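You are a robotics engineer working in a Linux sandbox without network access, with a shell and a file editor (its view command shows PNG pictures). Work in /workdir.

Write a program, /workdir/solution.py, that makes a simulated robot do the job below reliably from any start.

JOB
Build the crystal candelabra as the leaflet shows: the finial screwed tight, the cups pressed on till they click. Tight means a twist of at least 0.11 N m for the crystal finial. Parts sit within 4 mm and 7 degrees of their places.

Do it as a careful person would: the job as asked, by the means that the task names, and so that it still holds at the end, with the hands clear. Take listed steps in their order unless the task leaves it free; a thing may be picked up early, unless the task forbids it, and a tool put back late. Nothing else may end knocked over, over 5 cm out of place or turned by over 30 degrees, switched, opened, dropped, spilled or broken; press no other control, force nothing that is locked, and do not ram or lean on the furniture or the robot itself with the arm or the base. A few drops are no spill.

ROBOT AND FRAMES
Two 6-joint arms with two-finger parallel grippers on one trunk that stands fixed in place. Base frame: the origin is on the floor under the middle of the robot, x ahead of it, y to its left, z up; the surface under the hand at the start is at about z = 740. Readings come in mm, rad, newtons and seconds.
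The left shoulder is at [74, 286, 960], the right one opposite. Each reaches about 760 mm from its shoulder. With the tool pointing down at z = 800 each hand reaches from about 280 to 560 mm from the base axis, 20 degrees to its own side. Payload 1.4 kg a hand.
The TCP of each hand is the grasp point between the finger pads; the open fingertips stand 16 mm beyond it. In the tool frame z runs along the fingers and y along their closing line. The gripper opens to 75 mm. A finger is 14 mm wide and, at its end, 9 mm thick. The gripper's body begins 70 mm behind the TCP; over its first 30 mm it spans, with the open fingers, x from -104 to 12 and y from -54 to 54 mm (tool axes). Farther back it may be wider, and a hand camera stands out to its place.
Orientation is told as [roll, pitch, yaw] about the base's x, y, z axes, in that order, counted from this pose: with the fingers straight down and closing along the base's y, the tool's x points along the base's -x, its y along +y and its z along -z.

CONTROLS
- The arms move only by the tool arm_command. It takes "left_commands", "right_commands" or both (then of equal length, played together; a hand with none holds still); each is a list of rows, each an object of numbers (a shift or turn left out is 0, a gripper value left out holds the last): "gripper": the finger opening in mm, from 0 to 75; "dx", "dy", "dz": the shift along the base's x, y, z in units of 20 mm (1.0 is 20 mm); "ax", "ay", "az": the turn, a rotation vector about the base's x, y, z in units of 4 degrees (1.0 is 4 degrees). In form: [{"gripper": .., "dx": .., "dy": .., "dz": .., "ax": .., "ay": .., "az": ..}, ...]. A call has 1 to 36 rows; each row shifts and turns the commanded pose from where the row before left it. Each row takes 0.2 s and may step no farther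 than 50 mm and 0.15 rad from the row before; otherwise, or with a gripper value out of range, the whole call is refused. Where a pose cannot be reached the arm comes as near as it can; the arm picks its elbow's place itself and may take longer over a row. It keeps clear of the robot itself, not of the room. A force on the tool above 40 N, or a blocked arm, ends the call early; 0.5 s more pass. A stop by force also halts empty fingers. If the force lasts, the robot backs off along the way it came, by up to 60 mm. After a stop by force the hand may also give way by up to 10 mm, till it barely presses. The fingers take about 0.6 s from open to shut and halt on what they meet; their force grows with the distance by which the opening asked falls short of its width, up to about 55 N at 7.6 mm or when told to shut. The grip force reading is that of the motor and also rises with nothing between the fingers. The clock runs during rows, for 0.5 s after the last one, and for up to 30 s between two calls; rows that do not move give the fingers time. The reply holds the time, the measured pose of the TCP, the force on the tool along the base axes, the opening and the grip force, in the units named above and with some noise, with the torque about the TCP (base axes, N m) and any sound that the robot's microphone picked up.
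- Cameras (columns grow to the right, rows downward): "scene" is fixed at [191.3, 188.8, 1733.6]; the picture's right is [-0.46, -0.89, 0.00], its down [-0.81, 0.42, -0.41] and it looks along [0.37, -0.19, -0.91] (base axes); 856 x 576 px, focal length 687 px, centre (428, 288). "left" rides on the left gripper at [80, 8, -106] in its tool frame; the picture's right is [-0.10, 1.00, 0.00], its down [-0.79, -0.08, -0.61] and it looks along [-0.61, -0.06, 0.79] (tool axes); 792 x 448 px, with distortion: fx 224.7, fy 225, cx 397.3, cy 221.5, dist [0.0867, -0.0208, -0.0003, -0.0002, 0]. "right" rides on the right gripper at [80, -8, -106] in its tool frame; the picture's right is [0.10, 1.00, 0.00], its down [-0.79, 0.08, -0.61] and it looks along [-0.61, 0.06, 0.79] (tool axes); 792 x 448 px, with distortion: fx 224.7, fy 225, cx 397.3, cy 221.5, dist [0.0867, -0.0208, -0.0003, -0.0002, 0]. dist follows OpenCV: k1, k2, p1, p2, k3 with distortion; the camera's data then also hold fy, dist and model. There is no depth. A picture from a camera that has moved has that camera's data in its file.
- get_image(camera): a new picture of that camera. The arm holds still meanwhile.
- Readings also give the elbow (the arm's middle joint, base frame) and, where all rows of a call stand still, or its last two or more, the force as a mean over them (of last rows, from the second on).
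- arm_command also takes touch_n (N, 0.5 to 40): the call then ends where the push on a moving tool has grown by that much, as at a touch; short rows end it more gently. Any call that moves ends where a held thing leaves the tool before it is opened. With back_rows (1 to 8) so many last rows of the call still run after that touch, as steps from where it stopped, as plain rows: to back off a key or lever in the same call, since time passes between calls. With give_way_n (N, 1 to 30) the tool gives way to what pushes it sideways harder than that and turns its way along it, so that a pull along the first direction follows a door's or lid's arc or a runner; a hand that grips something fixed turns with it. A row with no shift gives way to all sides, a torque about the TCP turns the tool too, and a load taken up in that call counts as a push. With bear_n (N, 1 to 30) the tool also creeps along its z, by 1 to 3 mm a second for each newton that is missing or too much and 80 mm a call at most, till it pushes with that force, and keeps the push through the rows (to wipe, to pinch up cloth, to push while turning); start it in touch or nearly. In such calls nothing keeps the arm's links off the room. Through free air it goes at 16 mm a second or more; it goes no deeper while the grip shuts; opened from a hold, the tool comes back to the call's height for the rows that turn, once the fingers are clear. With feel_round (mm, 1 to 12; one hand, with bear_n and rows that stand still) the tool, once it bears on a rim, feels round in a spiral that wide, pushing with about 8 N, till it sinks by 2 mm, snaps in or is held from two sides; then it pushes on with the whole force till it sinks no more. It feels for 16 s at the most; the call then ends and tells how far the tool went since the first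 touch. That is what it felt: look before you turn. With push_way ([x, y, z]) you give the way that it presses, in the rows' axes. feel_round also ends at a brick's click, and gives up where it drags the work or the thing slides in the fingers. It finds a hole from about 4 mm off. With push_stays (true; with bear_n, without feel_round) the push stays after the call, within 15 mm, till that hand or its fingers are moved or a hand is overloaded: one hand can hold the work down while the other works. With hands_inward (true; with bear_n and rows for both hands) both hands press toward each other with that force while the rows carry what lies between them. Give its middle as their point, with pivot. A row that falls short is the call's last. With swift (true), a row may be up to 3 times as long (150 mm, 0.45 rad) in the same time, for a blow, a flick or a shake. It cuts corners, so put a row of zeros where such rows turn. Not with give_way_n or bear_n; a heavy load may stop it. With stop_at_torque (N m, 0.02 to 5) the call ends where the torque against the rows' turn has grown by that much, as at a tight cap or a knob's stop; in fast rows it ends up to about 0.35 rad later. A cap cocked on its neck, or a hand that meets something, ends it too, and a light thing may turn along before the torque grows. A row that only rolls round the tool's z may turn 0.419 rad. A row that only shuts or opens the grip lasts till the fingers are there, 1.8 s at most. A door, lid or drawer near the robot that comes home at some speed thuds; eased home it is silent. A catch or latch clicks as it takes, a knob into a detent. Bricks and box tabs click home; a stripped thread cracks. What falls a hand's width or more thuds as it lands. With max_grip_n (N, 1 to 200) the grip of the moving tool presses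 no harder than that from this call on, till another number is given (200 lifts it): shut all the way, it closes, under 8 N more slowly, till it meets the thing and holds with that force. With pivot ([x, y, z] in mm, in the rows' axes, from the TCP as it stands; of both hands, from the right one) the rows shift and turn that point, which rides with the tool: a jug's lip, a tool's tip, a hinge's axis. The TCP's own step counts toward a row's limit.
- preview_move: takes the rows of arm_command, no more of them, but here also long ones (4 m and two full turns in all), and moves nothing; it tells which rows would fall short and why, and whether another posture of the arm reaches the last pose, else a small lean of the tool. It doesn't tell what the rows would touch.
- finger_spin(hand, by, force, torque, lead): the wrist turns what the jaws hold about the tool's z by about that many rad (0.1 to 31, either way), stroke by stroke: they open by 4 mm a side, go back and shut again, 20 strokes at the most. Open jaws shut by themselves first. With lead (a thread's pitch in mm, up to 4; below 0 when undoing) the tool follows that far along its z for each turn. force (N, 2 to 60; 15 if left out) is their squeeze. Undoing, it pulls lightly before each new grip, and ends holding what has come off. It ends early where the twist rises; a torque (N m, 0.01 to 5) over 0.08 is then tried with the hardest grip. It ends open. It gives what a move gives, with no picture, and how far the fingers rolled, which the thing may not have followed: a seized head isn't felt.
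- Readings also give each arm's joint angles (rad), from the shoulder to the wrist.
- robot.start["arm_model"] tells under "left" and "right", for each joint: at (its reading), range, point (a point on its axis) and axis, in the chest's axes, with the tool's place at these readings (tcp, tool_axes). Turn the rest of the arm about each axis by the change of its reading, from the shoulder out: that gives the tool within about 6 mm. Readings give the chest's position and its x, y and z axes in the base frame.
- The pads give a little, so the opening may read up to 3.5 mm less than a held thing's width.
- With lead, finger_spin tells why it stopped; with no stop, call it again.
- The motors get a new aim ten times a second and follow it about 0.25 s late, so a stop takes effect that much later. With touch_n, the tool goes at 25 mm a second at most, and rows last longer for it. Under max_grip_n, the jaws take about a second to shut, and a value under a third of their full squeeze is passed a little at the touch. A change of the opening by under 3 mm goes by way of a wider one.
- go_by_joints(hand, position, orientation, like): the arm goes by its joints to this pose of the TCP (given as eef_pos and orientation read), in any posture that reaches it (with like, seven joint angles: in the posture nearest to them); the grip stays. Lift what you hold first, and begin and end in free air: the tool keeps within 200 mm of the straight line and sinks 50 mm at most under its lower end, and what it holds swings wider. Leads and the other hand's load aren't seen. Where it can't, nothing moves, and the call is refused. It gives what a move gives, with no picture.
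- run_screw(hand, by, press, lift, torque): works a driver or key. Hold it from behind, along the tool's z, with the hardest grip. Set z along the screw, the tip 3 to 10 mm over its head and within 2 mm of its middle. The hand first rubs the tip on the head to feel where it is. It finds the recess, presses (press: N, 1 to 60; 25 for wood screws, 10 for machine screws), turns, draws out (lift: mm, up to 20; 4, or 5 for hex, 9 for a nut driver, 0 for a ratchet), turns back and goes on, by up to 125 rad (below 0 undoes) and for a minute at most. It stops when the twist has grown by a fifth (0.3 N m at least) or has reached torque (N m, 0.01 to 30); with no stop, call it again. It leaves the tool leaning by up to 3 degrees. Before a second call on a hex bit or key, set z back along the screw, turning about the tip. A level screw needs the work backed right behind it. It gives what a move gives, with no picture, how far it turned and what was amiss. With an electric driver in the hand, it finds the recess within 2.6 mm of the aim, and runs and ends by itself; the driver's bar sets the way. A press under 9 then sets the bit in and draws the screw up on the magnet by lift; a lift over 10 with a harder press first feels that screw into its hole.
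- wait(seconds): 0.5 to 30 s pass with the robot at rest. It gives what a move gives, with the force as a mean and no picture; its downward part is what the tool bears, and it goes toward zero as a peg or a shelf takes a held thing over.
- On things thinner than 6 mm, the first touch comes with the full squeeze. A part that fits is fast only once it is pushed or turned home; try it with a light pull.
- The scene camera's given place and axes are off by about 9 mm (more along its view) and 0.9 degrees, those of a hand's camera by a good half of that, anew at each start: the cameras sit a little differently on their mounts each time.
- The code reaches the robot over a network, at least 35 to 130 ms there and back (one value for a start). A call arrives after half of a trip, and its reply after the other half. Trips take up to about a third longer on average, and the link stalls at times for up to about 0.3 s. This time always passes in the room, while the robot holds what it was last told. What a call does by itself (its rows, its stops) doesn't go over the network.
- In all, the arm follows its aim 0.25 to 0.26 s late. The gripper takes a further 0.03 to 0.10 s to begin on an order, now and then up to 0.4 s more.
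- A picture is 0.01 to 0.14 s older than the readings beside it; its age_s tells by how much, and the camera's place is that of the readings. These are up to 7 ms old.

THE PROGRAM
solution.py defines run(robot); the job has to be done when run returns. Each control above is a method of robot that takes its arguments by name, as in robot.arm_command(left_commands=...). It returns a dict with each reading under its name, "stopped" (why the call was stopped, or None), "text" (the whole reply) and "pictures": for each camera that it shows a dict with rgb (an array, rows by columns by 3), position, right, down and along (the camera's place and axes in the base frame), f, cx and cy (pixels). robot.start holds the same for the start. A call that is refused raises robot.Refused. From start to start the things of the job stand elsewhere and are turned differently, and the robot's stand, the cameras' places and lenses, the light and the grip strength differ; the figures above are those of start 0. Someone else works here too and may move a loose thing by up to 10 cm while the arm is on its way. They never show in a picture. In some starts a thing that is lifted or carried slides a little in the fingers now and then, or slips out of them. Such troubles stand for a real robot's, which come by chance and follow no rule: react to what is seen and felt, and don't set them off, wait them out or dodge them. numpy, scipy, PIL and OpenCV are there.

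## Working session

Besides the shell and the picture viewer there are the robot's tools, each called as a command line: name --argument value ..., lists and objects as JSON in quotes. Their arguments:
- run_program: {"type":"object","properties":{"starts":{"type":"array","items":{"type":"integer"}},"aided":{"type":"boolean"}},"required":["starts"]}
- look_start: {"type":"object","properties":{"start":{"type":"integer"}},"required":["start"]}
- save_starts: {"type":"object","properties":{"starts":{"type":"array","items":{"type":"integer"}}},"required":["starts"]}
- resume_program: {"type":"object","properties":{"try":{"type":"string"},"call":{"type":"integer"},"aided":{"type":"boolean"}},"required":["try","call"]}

Start 0 reads:
t: 0.0
left_eef_pos: [270.0, 44.4, 971.8]
left_orientation: [-0.004, -0.005, -0.004]
left_contact_force: [0.0, -0.6, -0.3]
left_ft_torque: [-0.01, 0.03, -0.01]
left_width: 75.0
left_grip_force: 0.1
left_joint angles: [0.789, 0.335, 0.0, 1.464, 1.337, 1.573, 0.785]
left_elbow: [133.0, 224.3, 1209.1]
right_eef_pos: [324.2, -224.5, 1014.3]
right_orientation: [0.005, 0.0, 0.0]
right_contact_force: [0.0, 0.7, 0.2]
right_ft_torque: [-0.01, 0.05, -0.04]
right_width: 75.1
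right_grip_force: 0.1
right_joint angles: [0.239, 0.18, 0.0, 1.492, 1.468, 1.566, 0.237]
right_elbow: [125.4, -283.6, 1218.5]
chest position: [0.1, 0.2, 960.0]
chest axes: [[1.0, -0.0004, 0.0], [0.0004, 1.0, 0.0], [0.0, 0.0, 1.0]]
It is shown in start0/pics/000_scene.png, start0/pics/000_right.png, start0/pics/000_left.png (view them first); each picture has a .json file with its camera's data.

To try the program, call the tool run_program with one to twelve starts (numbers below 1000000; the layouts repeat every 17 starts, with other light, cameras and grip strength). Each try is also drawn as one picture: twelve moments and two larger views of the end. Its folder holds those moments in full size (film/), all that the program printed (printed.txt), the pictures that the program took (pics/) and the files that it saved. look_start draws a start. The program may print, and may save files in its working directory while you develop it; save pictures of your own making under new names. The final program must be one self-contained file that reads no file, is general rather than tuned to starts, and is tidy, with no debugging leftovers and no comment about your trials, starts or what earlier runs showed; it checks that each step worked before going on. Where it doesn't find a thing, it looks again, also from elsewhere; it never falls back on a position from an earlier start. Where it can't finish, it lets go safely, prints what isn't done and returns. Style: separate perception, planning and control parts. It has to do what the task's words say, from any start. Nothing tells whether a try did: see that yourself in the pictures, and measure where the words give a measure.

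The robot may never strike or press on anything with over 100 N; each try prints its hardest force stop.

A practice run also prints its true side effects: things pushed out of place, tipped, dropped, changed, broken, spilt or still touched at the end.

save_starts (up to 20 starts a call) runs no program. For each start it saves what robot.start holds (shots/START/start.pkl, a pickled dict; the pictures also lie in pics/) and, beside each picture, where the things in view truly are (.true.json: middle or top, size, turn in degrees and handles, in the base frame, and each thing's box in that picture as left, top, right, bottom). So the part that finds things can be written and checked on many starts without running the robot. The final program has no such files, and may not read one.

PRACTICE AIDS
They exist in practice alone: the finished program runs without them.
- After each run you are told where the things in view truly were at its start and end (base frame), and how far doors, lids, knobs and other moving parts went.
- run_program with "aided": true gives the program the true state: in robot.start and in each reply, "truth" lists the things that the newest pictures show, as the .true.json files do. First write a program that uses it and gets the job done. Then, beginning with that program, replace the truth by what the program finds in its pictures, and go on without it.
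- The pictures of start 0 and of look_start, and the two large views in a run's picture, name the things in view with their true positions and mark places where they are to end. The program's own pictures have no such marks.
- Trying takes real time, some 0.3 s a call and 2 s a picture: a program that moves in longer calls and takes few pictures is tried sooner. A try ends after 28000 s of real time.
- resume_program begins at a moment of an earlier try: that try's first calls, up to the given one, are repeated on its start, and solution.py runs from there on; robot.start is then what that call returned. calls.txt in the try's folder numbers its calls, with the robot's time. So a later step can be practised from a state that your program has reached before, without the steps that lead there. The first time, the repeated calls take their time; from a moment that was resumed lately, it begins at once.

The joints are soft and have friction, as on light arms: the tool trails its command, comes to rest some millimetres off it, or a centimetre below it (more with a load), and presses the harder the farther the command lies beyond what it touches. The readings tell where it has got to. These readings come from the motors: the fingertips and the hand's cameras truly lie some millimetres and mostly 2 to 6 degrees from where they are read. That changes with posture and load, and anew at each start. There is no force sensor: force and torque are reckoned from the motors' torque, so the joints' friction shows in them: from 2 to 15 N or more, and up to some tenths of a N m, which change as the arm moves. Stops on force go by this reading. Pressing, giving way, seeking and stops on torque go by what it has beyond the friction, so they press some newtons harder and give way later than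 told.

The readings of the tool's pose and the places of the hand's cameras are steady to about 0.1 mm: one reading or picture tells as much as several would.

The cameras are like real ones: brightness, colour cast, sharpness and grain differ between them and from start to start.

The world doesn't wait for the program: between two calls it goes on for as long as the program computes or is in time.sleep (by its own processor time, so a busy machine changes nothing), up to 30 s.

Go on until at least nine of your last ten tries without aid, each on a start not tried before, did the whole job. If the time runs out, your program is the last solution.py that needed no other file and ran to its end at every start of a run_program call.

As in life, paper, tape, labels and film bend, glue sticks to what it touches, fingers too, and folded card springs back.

```bash
cd /workdir; ls -laR . | head -50; cat start0/pics/*.json; nproc; free -g; python3 -V; pip list 2>/dev/null
```

```text
.:
total 16
drwxr-xr-x  4 agent agent 4096 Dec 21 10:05 .
drwxr-xr-x 22 root  root  4096 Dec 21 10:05 ..
drwxr-xr-x  2 agent agent 4096 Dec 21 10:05 pics
drwxr-xr-x  3 agent agent 4096 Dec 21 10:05 start0

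./pics:
total 8
drwxr-xr-x 2 agent agent 4096 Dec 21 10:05 .
drwxr-xr-x 4 agent agent 4096 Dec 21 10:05 ..

./start0:
total 12
drwxr-xr-x 3 agent agent 4096 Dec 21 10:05 .
drwxr-xr-x 4 agent agent 4096 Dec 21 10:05 ..
drwxr-xr-x 2 agent agent 4096 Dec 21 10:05 pics

./start0/pics:
total 1520
drwxr-xr-x 2 agent agent   4096 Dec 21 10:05 .
drwxr-xr-x 3 agent agent   4096 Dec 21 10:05 ..
-rw-r--r-- 1 agent agent    275 Jan  1  1970 000_left.json
-rw-r--r-- 1 agent agent 423324 Jan  1  1970 000_left.png
-rw-r--r-- 1 agent agent    276 Jan  1  1970 000_right.json
-rw-r--r-- 1 agent agent 469398 Jan  1  1970 000_right.png
-rw-r--r-- 1 agent agent    194 Jan  1  1970 000_scene.json
-rw-r--r-- 1 agent agent 635313 Jan  1  1970 000_scene.png
{"position": [190.1, 52.9, 1077.1], "right": [0.1013, 0.9948, -0.0009], "down": [0.7822, -0.079, 0.618], "along": [0.6147, -0.0633, -0.7862], "f": 224.7, "cx": 397.3, "cy": 221.5, "fy": 225.0, "dist": [0.0867, -0.0208, -0.0003, -0.0002, 0], "model": "radial", "age_s": 0.128}{"position": [243.7, -232.9, 1120.8], "right": [-0.0986, 0.9951, 0.0056], "down": [0.7855, 0.0744, 0.6143], "along": [0.6109, 0.0649, -0.789], "f": 224.7, "cx": 397.3, "cy": 221.5, "fy": 225.0, "dist": [0.0867, -0.0208, -0.0003, -0.0002, 0], "model": "radial", "age_s": 0.096}{"position": [191.3, 188.8, 1733.6], "right": [-0.4571, -0.8894, 0.0], "down": [-0.8103, 0.4164, -0.4124], "along": [0.3668, -0.1885, -0.911], "f": 687.3, "cx": 428.0, "cy": 288.0, "age_s": 0.1}2
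               total        used        free      shared  buff/cache   available
Mem:               3           0           3           0           0           3
Swap:              0           0           0
Python 3.13.15
```

View /workdir/start0/pics/000_scene.png

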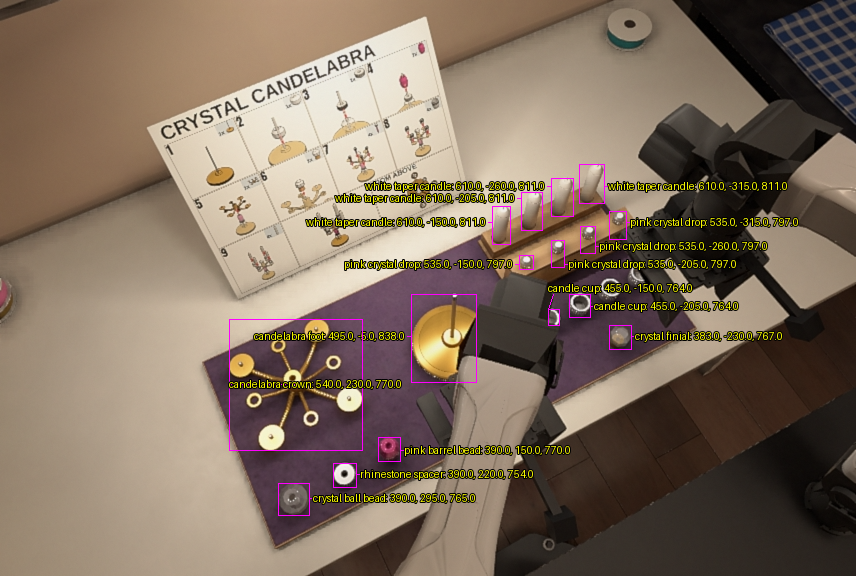

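View /workdir/start0/pics/000_right.png

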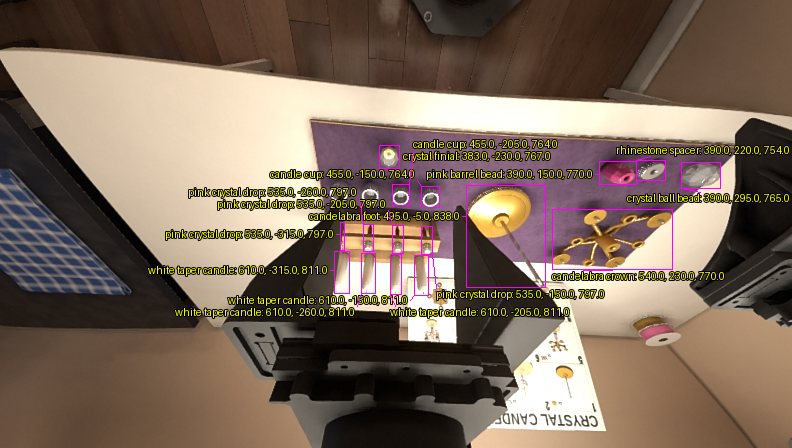

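View /workdir/start0/pics/000_left.png

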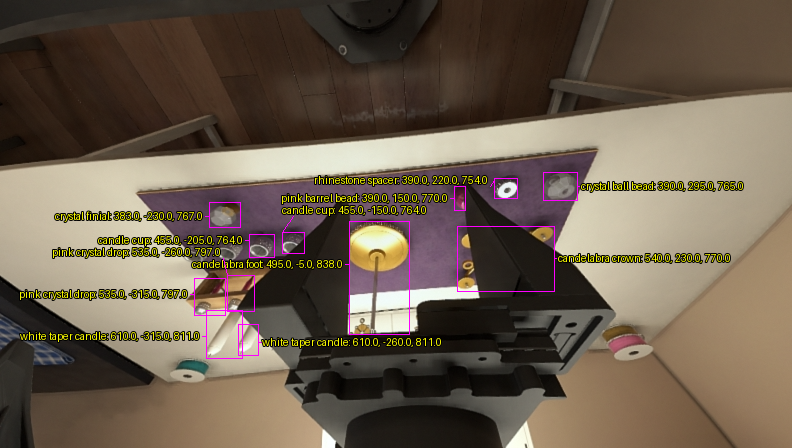

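save_starts --starts '[0,1,2,3,4,5,6,7,8,9,10,11,12,13,14,15,16]'

```text
shots/0: start.pkl, pics/000_scene.true.json, pics/000_right.true.json, pics/000_left.true.json
shots/1: start.pkl, pics/000_scene.true.json, pics/000_right.true.json, pics/000_left.true.json
shots/2: start.pkl, pics/000_scene.true.json, pics/000_right.true.json, pics/000_left.true.json
shots/3: start.pkl, pics/000_scene.true.json, pics/000_right.true.json, pics/000_left.true.json
shots/4: start.pkl, pics/000_scene.true.json, pics/000_right.true.json, pics/000_left.true.json
shots/5: start.pkl, pics/000_scene.true.json, pics/000_right.true.json, pics/000_left.true.json
shots/6: start.pkl, pics/000_scene.true.json, pics/000_right.true.json, pics/000_left.true.json
shots/7: start.pkl, pics/000_scene.true.json, pics/000_right.true.json, pics/000_left.true.json
shots/8: start.pkl, pics/000_scene.true.json, pics/000_right.true.json, pics/000_left.true.json
shots/9: start.pkl, pics/000_scene.true.json, pics/000_right.true.json, pics/000_left.true.json
shots/10: start.pkl, pics/000_scene.true.json, pics/000_right.true.json, pics/000_left.true.json
shots/11: start.pkl, pics/000_scene.true.json, pics/000_right.true.json, pics/000_left.true.json
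shots/12: start.pkl, pics/000_scene.true.json, pics/000_right.true.json, pics/000_left.true.json
shots/13: start.pkl, pics/000_scene.true.json, pics/000_right.true.json, pics/000_left.true.json
shots/14: start.pkl, pics/000_scene.true.json, pics/000_right.true.json, pics/000_left.true.json
shots/15: start.pkl, pics/000_scene.true.json, pics/000_right.true.json, pics/000_left.true.json
shots/16: start.pkl, pics/000_scene.true.json, pics/000_right.true.json, pics/000_left.true.json
```

```bash
cd /workdir; ls -R shots | head -40; cat shots/0/pics/*scene*.true.json; python3 -c "
import pickle
d=pickle.load(open('shots/0/start.pkl','rb'))
for k,v in d.items():
    if k!='pictures': print(k,':',v)
for k,v in d['pictures'].items():
    print(k,{a:(b if a!='rgb' else b.shape) for a,b in v.items()})
"; python3 -c "import numpy,scipy,cv2,PIL;print(numpy.__version__,scipy.__version__,cv2.__version__,PIL.__version__)"; python3 -c "import matplotlib; print(matplotlib.__version__)"; python3 -c "import mujoco"; python3 -c "import torch"; which gcc g++
```

```text
shots:
0
1
10
11
12
13
14
15
16
2
3
4
5
6
7
8
9

shots/0:
pics
start.pkl

shots/0/pics:
000_left.json
000_left.png
000_left.true.json
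000_right.json
000_right.png
000_right.true.json
000_scene.json
000_scene.png
000_scene.true.json

shots/1:
pics
start.pkl

shots/1/pics:
000_left.json
{"time_s": 0.0, "things": [{"name": "candelabra foot", "centre": [495.0, -5.0, 838.0], "size": [120.0, 120.0, 180.0], "yaw": -90.0, "tilt": 0, "foot_top_z": [748.0, 928.0], "box": [411, 294, 476, 382]}, {"name": "crystal ball bead", "centre": [390.0, 295.0, 765.0], "size": [40.0, 40.0, 34.0], "yaw": -90.0, "tilt": 0, "foot_top_z": [748.0, 782.0], "box": [278, 483, 309, 515]}, {"name": "rhinestone spacer", "centre": [390.0, 220.0, 754.0], "size": [30.0, 30.0, 13.0], "yaw": -90.0, "tilt": 0, "foot_top_z": [748.0, 761.0], "box": [333, 463, 356, 487]}, {"name": "pink barrel bead", "centre": [390.0, 150.0, 770.0], "size": [29.0, 29.0, 44.0], "yaw": -90.0, "tilt": 0, "foot_top_z": [748.0, 792.0], "box": [378, 437, 400, 461]}, {"name": "candelabra crown", "centre": [540.0, 230.0, 770.0], "size": [206.0, 206.0, 45.0], "yaw": -45.0, "tilt": 0, "foot_top_z": [747.0, 792.0], "box": [229, 319, 362, 450]}, {"name": "pink crystal drop", "centre": [535.0, -150.0, 797.0], "size": [18.0, 18.0, 74.0], "yaw": -90.0, "tilt": 0, "foot_top_z": [760.0, 834.0], "box": [519, 255, 533, 269]}, {"name": "white taper candle", "centre": [610.0, -150.0, 811.0], "size": [21.0, 21.0, 110.0], "yaw": -90.0, "tilt": 0, "foot_top_z": [756.0, 866.0], "box": [492, 206, 510, 244]}, {"name": "pink crystal drop", "centre": [535.0, -205.0, 797.0], "size": [18.0, 18.0, 74.0], "yaw": -90.0, "tilt": 0, "foot_top_z": [760.0, 834.0], "box": [551, 240, 564, 267]}, {"name": "white taper candle", "centre": [610.0, -205.0, 811.0], "size": [21.0, 21.0, 110.0], "yaw": -90.0, "tilt": 0, "foot_top_z": [756.0, 866.0], "box": [521, 192, 542, 230]}, {"name": "pink crystal drop",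 "centre": [535.0, -260.0, 797.0], "size": [18.0, 18.0, 74.0], "yaw": -90.0, "tilt": 0, "foot_top_z": [760.0, 834.0], "box": [580, 226, 595, 253]}, {"name": "white taper candle", "centre": [610.0, -260.0, 811.0], "size": [21.0, 21.0, 110.0], "yaw": -90.0, "tilt": 0, "foot_top_z": [756.0, 866.0], "box": [551, 178, 573, 216]}, {"name": "pink crystal drop", "centre": [535.0, -315.0, 797.0], "size": [18.0, 18.0, 74.0], "yaw": -90.0, "tilt": 0, "foot_top_z": [760.0, 834.0], "box": [609, 211, 626, 239]}, {"name": "white taper candle", "centre": [610.0, -315.0, 811.0], "size": [21.0, 21.0, 110.0], "yaw": -90.0, "tilt": 0, "foot_top_z": [756.0, 866.0], "box": [579, 164, 604, 203]}, {"name": "crystal finial", "centre": [383.0, -230.0, 767.0], "size": [31.0, 31.0, 39.0], "yaw": 180.0, "tilt": 0, "foot_top_z": [748.0, 787.0], "box": [609, 325, 631, 349]}, {"name": "candle cup", "centre": [455.0, -150.0, 764.0], "size": [29.0, 29.0, 32.0], "yaw": 180.0, "tilt": 0, "foot_top_z": [748.0, 780.0], "box": [548, 309, 559, 325]}, {"name": "candle cup", "centre": [455.0, -205.0, 764.0], "size": [29.0, 29.0, 32.0], "yaw": 180.0, "tilt": 0, "foot_top_z": [748.0, 780.0], "box": [569, 294, 590, 317]}]}stopped : None
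text : t: 0.0
left_eef_pos: [270.0, 44.4, 971.8]
left_orientation: [-0.004, -0.005, -0.004]
left_contact_force: [0.0, -0.6, -0.3]
left_ft_torque: [-0.01, 0.03, -0.01]
left_width: 75.0
left_grip_force: 0.1
left_joint angles: [0.789, 0.335, 0.0, 1.464, 1.337, 1.573, 0.785]
left_elbow: [133.0, 224.3, 1209.1]
right_eef_pos: [324.2, -224.5, 1014.3]
right_orientation: [0.005, 0.0, 0.0]
right_contact_force: [0.0, 0.7, 0.2]
right_ft_torque: [-0.01, 0.05, -0.04]
right_width: 75.1
right_grip_force: 0.1
right_joint angles: [0.239, 0.18, 0.0, 1.492, 1.468, 1.566, 0.237]
right_elbow: [125.4, -283.6, 1218.5]
chest position: [0.1, 0.2, 960.0]
chest axes: [[1.0, -0.0004, 0.0], [0.0004, 1.0, 0.0], [0.0, 0.0, 1.0]]
t : 0.0
left_eef_pos : [270.0, 44.4, 971.8]
left_orientation : [-0.004, -0.005, -0.004]
left_contact_force : [0.0, -0.6, -0.3]
left_ft_torque : [-0.01, 0.03, -0.01]
left_width : 75.0
left_grip_force : 0.1
left_joint angles : [0.789, 0.335, 0.0, 1.464, 1.337, 1.573, 0.785]
left_elbow : [133.0, 224.3, 1209.1]
right_eef_pos : [324.2, -224.5, 1014.3]
right_orientation : [0.005, 0.0, 0.0]
right_contact_force : [0.0, 0.7, 0.2]
right_ft_torque : [-0.01, 0.05, -0.04]
right_width : 75.1
right_grip_force : 0.1
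right_joint angles : [0.239, 0.18, 0.0, 1.492, 1.468, 1.566, 0.237]
right_elbow : [125.4, -283.6, 1218.5]
chest position : [0.1, 0.2, 960.0]
chest axes : [[1.0, -0.0004, 0.0], [0.0004, 1.0, 0.0], [0.0, 0.0, 1.0]]
arm_model : {'left': {'at': [0.78959, 0.33475, 0.0, 1.46451, 1.3364, 1.57272, 0.7861], 'range': [[-2.58309, 3.01942], [-1.53589, 2.05949], [0.0, 0.0], [0.03491, 3.05433], [-1.53589, 1.53589], [0.03491, 3.10669], [-2.05949, 2.05949]], 'point': [[60.0, 300.0, -40.9], [74.1, 285.8, 0.0], [74.1, 285.8, 0.0], [135.1, 224.2, 249.3], [312.7, 45.1, 252.3], [340.9, 16.7, 178.5], [313.2, 44.7, 143.0]], 'axis': [[0.0, 0.0, -1.0], [0.7101, 0.7041, 0.0], [0.0, 0.0, 0.0], [0.7101, 0.7041, 0.0], [0.7101, 0.7041, 0.0], [0.7041, -0.7101, 0.0059], [-0.0055, 0.0028, 1.0]], 'slides': [False, False, False, False, False, False, False], 'tcp': [270.0, 44.5, 11.8], 'tool_axes': [[-1.0, 0.0036, -0.0056], [0.0036, 1.0, -0.0028], [0.0055, -0.0028, -1.0]]}, 'right': {'at': [0.23824, 0.17977, 0.0, 1.49278, 1.4673, 1.56608, 0.23736], 'range': [[-2.58309, 3.01942], [-1.53589, 2.05949], [0.0, 0.0], [0.03491, 3.05433], [-1.53589, 1.53589], [0.03491, 3.10669], [-2.05949, 2.05949]], 'point': [[60.0, -300.0, -40.9], [79.4, -295.3, 0.0], [79.4, -295.3, 0.0], [125.3, -284.1, 259.7], [368.0, -225.2, 294.6], [406.6, -215.8, 220.6], [368.2, -225.0, 185.3]], 'axis': [[0.0, 0.0, 1.0], [-0.236, 0.9718, 0.0], [0.0, 0.0, 0.0], [-0.236, 0.9718, 0.0], [-0.236, 0.9718, 0.0], [-0.9718, -0.236, -0.0019], [0.0007, 0.005, -1.0]], 'slides': [False, False, False, False, False, False, False], 'tcp': [324.3, -224.4, 54.2], 'tool_axes': [[-1.0, -0.0009, -0.0007], [-0.0009, 1.0, 0.005], [0.0007, 0.005, -1.0]]}}
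scene {'position': array([ 191.3,  188.8, 1733.6]), 'right': array([-0.4571, -0.8894,  0.    ]), 'down': array([-0.8103,  0.4164, -0.4124]), 'along': array([ 0.3668, -0.1885, -0.911 ]), 'f': 687.3, 'cx': 428.0, 'cy': 288.0, 'age_s': 0.1, 'rgb': (576, 856, 3)}
right {'position': array([ 243.7, -232.9, 1120.8]), 'right': array([-0.0986,  0.9951,  0.0056]), 'down': array([0.7855, 0.0744, 0.6143]), 'along': array([ 0.6109,  0.0649, -0.789 ]), 'f': 224.7, 'cx': 397.3, 'cy': 221.5, 'fy': 225.0, 'dist': array([ 0.0867, -0.0208, -0.0003, -0.0002,  0.    ]), 'model': 'radial', 'age_s': 0.096, 'rgb': (448, 792, 3)}
left {'position': array([ 190.1,   52.9, 1077.1]), 'right': array([ 1.013e-01,  9.948e-01, -9.000e-04]), 'down': array([ 0.7822, -0.079 ,  0.618 ]), 'along': array([ 0.6147, -0.0633, -0.7862]), 'f': 224.7, 'cx': 397.3, 'cy': 221.5, 'fy': 225.0, 'dist': array([ 0.0867, -0.0208, -0.0003, -0.0002,  0.    ]), 'model': 'radial', 'age_s': 0.128, 'rgb': (448, 792, 3)}
2.3.5 1.16.1 4.12.0 12.3.0Traceback (most recent call last):
  File "<string>", line 1, in <module>
    import matplotlib; print(matplotlib.__version__)
    ^^^^^^^^^^^^^^^^^
ModuleNotFoundError: No module named 'matplotlib'
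Traceback (most recent call last):
  File "<string>", line 1, in <module>
    import torch
ModuleNotFoundError: No module named 'torch'
which: no gcc in (/usr/local/sbin:/usr/local/bin:/usr/sbin:/usr/bin:/sbin:/bin)
which: no g++ in (/usr/local/sbin:/usr/local/bin:/usr/sbin:/usr/bin:/sbin:/bin)
```

```bash
cd /workdir; mkdir -p tmp; cat > tools.py <<'EOF'
import pickle, json, numpy as np, cv2, glob
from PIL import Image
def start(n): return pickle.load(open(f'/workdir/shots/{n}/start.pkl','rb'))
def truth(n):
    out=[]
    for c in ('scene','left','right'):
        for t in json.load(open(f'/workdir/shots/{n}/pics/000_{c}.true.json'))['things']:
            if not any(o['name']==t['name'] and np.allclose(o['centre'],t['centre']) for o in out): out.append(t)
    return out
def save(name,img): Image.fromarray(np.ascontiguousarray(img).astype(np.uint8)).save(f'/workdir/tmp/{name}.png')
def up(img,k): return cv2.resize(img,None,fx=k,fy=k,interpolation=cv2.INTER_CUBIC)
def grid(imgs,cols):
    h=max(i.shape[0] for i in imgs); w=max(i.shape[1] for i in imgs)
    rows=(len(imgs)+cols-1)//cols
    g=np.zeros((rows*h,cols*w,3),np.uint8)
    for k,i in enumerate(imgs):
        if i.ndim==2: i=np.dstack([i]*3)
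        g[k//cols*h:k//cols*h+i.shape[0],k%cols*w:k%cols*w+i.shape[1]]=i
    return g
EOF
python3 -c "
from tools import *
ims=[start(n)['pictures']['scene']['rgb'] for n in range(17)]
save('a',grid(ims[1:7],2)); save('b',grid(ims[7:13],2)); save('c',grid(ims[13:17],2))
im=ims[0]
src=np.float32([[147,126],[426,16],[470,195],[238,298]])
dst=np.float32([[0,0],[1400,0],[1400,1000],[0,1000]])
save('leaf',cv2.warpPerspective(im,cv2.getPerspectiveTransform(src,dst),(1400,1000),flags=cv2.INTER_CUBIC))
for n in range(17):
    print(n)
    for t in sorted(truth(n),key=lambda t:t['name']): print('   ',t['name'],t['centre'],t['size'],t['yaw'],t['tilt'],t['foot_top_z'])
" | head -130
```

```text
0
    candelabra crown [540.0, 230.0, 770.0] [206.0, 206.0, 45.0] -45.0 0 [747.0, 792.0]
    candelabra foot [495.0, -5.0, 838.0] [120.0, 120.0, 180.0] -90.0 0 [748.0, 928.0]
    candle cup [455.0, -150.0, 764.0] [29.0, 29.0, 32.0] 180.0 0 [748.0, 780.0]
    candle cup [455.0, -205.0, 764.0] [29.0, 29.0, 32.0] 180.0 0 [748.0, 780.0]
    crystal ball bead [390.0, 295.0, 765.0] [40.0, 40.0, 34.0] -90.0 0 [748.0, 782.0]
    crystal finial [383.0, -230.0, 767.0] [31.0, 31.0, 39.0] 180.0 0 [748.0, 787.0]
    pink barrel bead [390.0, 150.0, 770.0] [29.0, 29.0, 44.0] -90.0 0 [748.0, 792.0]
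    pink crystal drop [535.0, -150.0, 797.0] [18.0, 18.0, 74.0] -90.0 0 [760.0, 834.0]
    pink crystal drop [535.0, -205.0, 797.0] [18.0, 18.0, 74.0] -90.0 0 [760.0, 834.0]
    pink crystal drop [535.0, -260.0, 797.0] [18.0, 18.0, 74.0] -90.0 0 [760.0, 834.0]
    pink crystal drop [535.0, -315.0, 797.0] [18.0, 18.0, 74.0] -90.0 0 [760.0, 834.0]
    rhinestone spacer [390.0, 220.0, 754.0] [30.0, 30.0, 13.0] -90.0 0 [748.0, 761.0]
    white taper candle [610.0, -150.0, 811.0] [21.0, 21.0, 110.0] -90.0 0 [756.0, 866.0]
    white taper candle [610.0, -205.0, 811.0] [21.0, 21.0, 110.0] -90.0 0 [756.0, 866.0]
    white taper candle [610.0, -260.0, 811.0] [21.0, 21.0, 110.0] -90.0 0 [756.0, 866.0]
    white taper candle [610.0, -315.0, 811.0] [21.0, 21.0, 110.0] -90.0 0 [756.0, 866.0]
1
    candelabra crown [540.0, 230.0, 770.0] [206.0, 206.0, 45.0] -45.0 0 [747.0, 792.0]
    candelabra foot [495.0, -5.0, 838.0] [120.0, 120.0, 180.0] -90.0 0 [748.0, 928.0]
    candle cup [455.0, -150.0, 764.0] [29.0, 29.0, 32.0] 180.0 0 [748.0, 780.0]
    candle cup [455.0, -205.0, 764.0] [29.0, 29.0, 32.0] 180.0 0 [748.0, 780.0]
    crystal ball bead [390.0, 295.0, 765.0] [40.0, 40.0, 34.0] -90.0 0 [748.0, 782.0]
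    crystal finial [383.0, -230.0, 767.0] [31.0, 31.0, 39.0] 180.0 0 [748.0, 787.0]
    pink barrel bead [390.0, 150.0, 770.0] [29.0, 29.0, 44.0] -90.0 0 [748.0, 792.0]
    pink crystal drop [535.0, -150.0, 797.0] [18.0, 18.0, 74.0] -90.0 0 [760.0, 834.0]
    pink crystal drop [535.0, -205.0, 797.0] [18.0, 18.0, 74.0] -90.0 0 [760.0, 834.0]
    pink crystal drop [535.0, -260.0, 797.0] [18.0, 18.0, 74.0] -90.0 0 [760.0, 834.0]
    pink crystal drop [535.0, -315.0, 797.0] [18.0, 18.0, 74.0] -90.0 0 [760.0, 834.0]
    rhinestone spacer [390.0, 220.0, 754.0] [30.0, 30.0, 13.0] -90.0 0 [748.0, 761.0]
    white taper candle [610.0, -150.0, 811.0] [21.0, 21.0, 110.0] -90.0 0 [756.0, 866.0]
    white taper candle [610.0, -205.0, 811.0] [21.0, 21.0, 110.0] -90.0 0 [756.0, 866.0]
    white taper candle [610.0, -260.0, 811.0] [21.0, 21.0, 110.0] -90.0 0 [756.0, 866.0]
    white taper candle [610.0, -315.0, 811.0] [21.0, 21.0, 110.0] -90.0 0 [756.0, 866.0]
2
    candelabra crown [533.0, 218.0, 770.0] [206.0, 206.0, 45.0] -44.0 0 [747.0, 792.0]
    candelabra foot [490.0, -17.0, 838.0] [120.0, 120.0, 180.0] -89.0 0 [748.0, 928.0]
    candle cup [451.0, -163.0, 764.0] [29.0, 29.0, 32.0] -179.0 0 [748.0, 780.0]
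    candle cup [452.0, -218.0, 764.0] [29.0, 29.0, 32.0] -179.0 0 [748.0, 780.0]
    crystal ball bead [382.0, 282.0, 765.0] [40.0, 40.0, 34.0] -89.0 0 [748.0, 782.0]
    crystal finial [380.0, -243.0, 767.0] [31.0, 31.0, 39.0] -179.0 0 [748.0, 787.0]
    pink barrel bead [384.0, 137.0, 770.0] [29.0, 29.0, 44.0] -89.0 0 [748.0, 792.0]
    pink crystal drop [531.0, -162.0, 797.0] [18.0, 18.0, 74.0] -89.0 0 [760.0, 834.0]
    pink crystal drop [532.0, -217.0, 797.0] [18.0, 18.0, 74.0] -89.0 0 [760.0, 834.0]
    pink crystal drop [532.0, -272.0, 797.0] [18.0, 18.0, 74.0] -89.0 0 [760.0, 834.0]
    pink crystal drop [533.0, -327.0, 797.0] [18.0, 18.0, 74.0] -89.0 0 [760.0, 834.0]
    rhinestone spacer [383.0, 207.0, 754.0] [30.0, 30.0, 13.0] -89.0 0 [748.0, 761.0]
    white taper candle [606.0, -161.0, 811.0] [21.0, 21.0, 110.0] -89.0 0 [756.0, 866.0]
    white taper candle [607.0, -216.0, 811.0] [21.0, 21.0, 110.0] -89.0 0 [756.0, 866.0]
    white taper candle [607.0, -271.0, 811.0] [21.0, 21.0, 110.0] -89.0 0 [756.0, 866.0]
    white taper candle [608.0, -326.0, 811.0] [21.0, 21.0, 110.0] -89.0 0 [756.0, 866.0]
3
    candelabra crown [540.0, 230.0, 770.0] [206.0, 206.0, 45.0] -45.0 0 [747.0, 792.0]
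    candelabra foot [495.0, -5.0, 838.0] [120.0, 120.0, 180.0] -90.0 0 [748.0, 928.0]
    candle cup [455.0, -150.0, 764.0] [29.0, 29.0, 32.0] 180.0 0 [748.0, 780.0]
    candle cup [455.0, -205.0, 764.0] [29.0, 29.0, 32.0] 180.0 0 [748.0, 780.0]
    crystal ball bead [390.0, 295.0, 765.0] [40.0, 40.0, 34.0] -90.0 0 [748.0, 782.0]
    crystal finial [383.0, -230.0, 767.0] [31.0, 31.0, 39.0] 180.0 0 [748.0, 787.0]
    pink barrel bead [390.0, 150.0, 770.0] [29.0, 29.0, 44.0] -90.0 0 [748.0, 792.0]
    pink crystal drop [535.0, -150.0, 797.0] [18.0, 18.0, 74.0] -90.0 0 [760.0, 834.0]
    pink crystal drop [535.0, -205.0, 797.0] [18.0, 18.0, 74.0] -90.0 0 [760.0, 834.0]
    pink crystal drop [535.0, -260.0, 797.0] [18.0, 18.0, 74.0] -90.0 0 [760.0, 834.0]
    pink crystal drop [535.0, -315.0, 797.0] [18.0, 18.0, 74.0] -90.0 0 [760.0, 834.0]
    rhinestone spacer [390.0, 220.0, 754.0] [30.0, 30.0, 13.0] -90.0 0 [748.0, 761.0]
    white taper candle [610.0, -150.0, 811.0] [21.0, 21.0, 110.0] -90.0 0 [756.0, 866.0]
    white taper candle [610.0, -205.0, 811.0] [21.0, 21.0, 110.0] -90.0 0 [756.0, 866.0]
    white taper candle [610.0, -260.0, 811.0] [21.0, 21.0, 110.0] -90.0 0 [756.0, 866.0]
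    white taper candle [610.0, -315.0, 811.0] [21.0, 21.0, 110.0] -90.0 0 [756.0, 866.0]
4
    candelabra crown [535.0, 233.0, 770.0] [206.0, 206.0, 45.0] -44.0 0 [747.0, 792.0]
    candelabra foot [494.0, -3.0, 838.0] [120.0, 120.0, 180.0] -89.0 0 [748.0, 928.0]
    candle cup [456.0, -149.0, 764.0] [29.0, 29.0, 32.0] -179.0 0 [748.0, 780.0]
    candle cup [457.0, -204.0, 764.0] [29.0, 29.0, 32.0] -179.0 0 [748.0, 780.0]
    crystal ball bead [383.0, 295.0, 765.0] [40.0, 40.0, 34.0] -89.0 0 [748.0, 782.0]
    crystal finial [386.0, -230.0, 767.0] [31.0, 31.0, 39.0] -179.0 0 [748.0, 787.0]
    pink barrel bead [386.0, 150.0, 770.0] [29.0, 29.0, 44.0] -89.0 0 [748.0, 792.0]
    pink crystal drop [536.0, -147.0, 797.0] [18.0, 18.0, 74.0] -89.0 0 [760.0, 834.0]
    pink crystal drop [537.0, -202.0, 797.0] [18.0, 18.0, 74.0] -89.0 0 [760.0, 834.0]
    pink crystal drop [538.0, -257.0, 797.0] [18.0, 18.0, 74.0] -89.0 0 [760.0, 834.0]
    pink crystal drop [539.0, -312.0, 797.0] [18.0, 18.0, 74.0] -89.0 0 [760.0, 834.0]
    rhinestone spacer [385.0, 220.0, 754.0] [30.0, 30.0, 13.0] -89.0 0 [748.0, 761.0]
    white taper candle [611.0, -146.0, 811.0] [21.0, 21.0, 110.0] -89.0 0 [756.0, 866.0]
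    white taper candle [612.0, -201.0, 811.0] [21.0, 21.0, 110.0] -89.0 0 [756.0, 866.0]
    white taper candle [613.0, -256.0, 811.0] [21.0, 21.0, 110.0] -89.0 0 [756.0, 866.0]
    white taper candle [614.0, -311.0, 811.0] [21.0, 21.0, 110.0] -89.0 0 [756.0, 866.0]
5
    candelabra crown [540.0, 230.0, 770.0] [206.0, 206.0, 45.0] -45.0 0 [747.0, 792.0]
    candelabra foot [495.0, -5.0, 838.0] [120.0, 120.0, 180.0] -90.0 0 [748.0, 928.0]
    candle cup [455.0, -150.0, 764.0] [29.0, 29.0, 32.0] 180.0 0 [748.0, 780.0]
    candle cup [455.0, -205.0, 764.0] [29.0, 29.0, 32.0] 180.0 0 [748.0, 780.0]
    crystal ball bead [390.0, 295.0, 765.0] [40.0, 40.0, 34.0] -90.0 0 [748.0, 782.0]
    crystal finial [383.0, -230.0, 767.0] [31.0, 31.0, 39.0] 180.0 0 [748.0, 787.0]
    pink barrel bead [390.0, 150.0, 770.0] [29.0, 29.0, 44.0] -90.0 0 [748.0, 792.0]
    pink crystal drop [535.0, -150.0, 797.0] [18.0, 18.0, 74.0] -90.0 0 [760.0, 834.0]
    pink crystal drop [535.0, -205.0, 797.0] [18.0, 18.0, 74.0] -90.0 0 [760.0, 834.0]
    pink crystal drop [535.0, -260.0, 797.0] [18.0, 18.0, 74.0] -90.0 0 [760.0, 834.0]
    pink crystal drop [535.0, -315.0, 797.0] [18.0, 18.0, 74.0] -90.0 0 [760.0, 834.0]
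    rhinestone spacer [390.0, 220.0, 754.0] [30.0, 30.0, 13.0] -90.0 0 [748.0, 761.0]
    white taper candle [610.0, -150.0, 811.0] [21.0, 21.0, 110.0] -90.0 0 [756.0, 866.0]
    white taper candle [610.0, -205.0, 811.0] [21.0, 21.0, 110.0] -90.0 0 [756.0, 866.0]
    white taper candle [610.0, -260.0, 811.0] [21.0, 21.0, 110.0] -90.0 0 [756.0, 866.0]
    white taper candle [610.0, -315.0, 811.0] [21.0, 21.0, 110.0] -90.0 0 [756.0, 866.0]
6
    candelabra crown [540.0, 230.0, 770.0] [206.0, 206.0, 45.0] -45.0 0 [747.0, 792.0]
    candelabra foot [495.0, -5.0, 838.0] [120.0, 120.0, 180.0] -90.0 0 [748.0, 928.0]
    candle cup [455.0, -150.0, 764.0] [29.0, 29.0, 32.0] 180.0 0 [748.0, 780.0]
    candle cup [455.0, -205.0, 764.0] [29.0, 29.0, 32.0] 180.0 0 [748.0, 780.0]
    crystal ball bead [390.0, 295.0, 765.0] [40.0, 40.0, 34.0] -90.0 0 [748.0, 782.0]
    crystal finial [383.0, -230.0, 767.0] [31.0, 31.0, 39.0] 180.0 0 [748.0, 787.0]
    pink barrel bead [390.0, 150.0, 770.0] [29.0, 29.0, 44.0] -90.0 0 [748.0, 792.0]
    pink crystal drop [535.0, -150.0, 797.0] [18.0, 18.0, 74.0] -90.0 0 [760.0, 834.0]
    pink crystal drop [535.0, -205.0, 797.0] [18.0, 18.0, 74.0] -90.0 0 [760.0, 834.0]
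    pink crystal drop [535.0, -260.0, 797.0] [18.0, 18.0, 74.0] -90.0 0 [760.0, 834.0]
    pink crystal drop [535.0, -315.0, 797.0] [18.0, 18.0, 74.0] -90.0 0 [760.0, 834.0]
    rhinestone spacer [390.0, 220.0, 754.0] [30.0, 30.0, 13.0] -90.0 0 [748.0, 761.0]
    white taper candle [610.0, -150.0, 811.0] [21.0, 21.0, 110.0] -90.0 0 [756.0, 866.0]
    white taper candle [610.0, -205.0, 811.0] [21.0, 21.0, 110.0] -90.0 0 [756.0, 866.0]
    white taper candle [610.0, -260.0, 811.0] [21.0, 21.0, 110.0] -90.0 0 [756.0, 866.0]
    white taper candle [610.0, -315.0, 811.0] [21.0, 21.0, 110.0] -90.0 0 [756.0, 866.0]
7
    candelabra crown [540.0, 230.0, 770.0] [206.0, 206.0, 45.0] -45.0 0 [747.0, 792.0]
    candelabra foot [495.0, -5.0, 838.0] [120.0, 120.0, 180.0] -90.0 0 [748.0, 928.0]
    candle cup [455.0, -150.0, 764.0] [29.0, 29.0, 32.0] 180.0 0 [748.0, 780.0]
    candle cup [455.0, -205.0, 764.0] [29.0, 29.0, 32.0] 180.0 0 [748.0, 780.0]
    crystal ball bead [390.0, 295.0, 765.0] [40.0, 40.0, 34.0] -90.0 0 [748.0, 782.0]
    crystal finial [383.0, -230.0, 767.0] [31.0, 31.0, 39.0] 180.0 0 [748.0, 787.0]
    pink barrel bead [390.0, 150.0, 770.0] [29.0, 29.0, 44.0] -90.0 0 [748.0, 792.0]
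    pink crystal drop [535.0, -150.0, 797.0] [18.0, 18.0, 74.0] -90.0 0 [760.0, 834.0]
    pink crystal drop [535.0, -205.0, 797.0] [18.0, 18.0, 74.0] -90.0 0 [760.0, 834.0]
    pink crystal drop [535.0, -260.0, 797.0] [18.0, 18.0, 74.0] -90.0 0 [760.0, 834.0]Exception ignored on flushing sys.stdout:
BrokenPipeError: [Errno 32] Broken pipe
```

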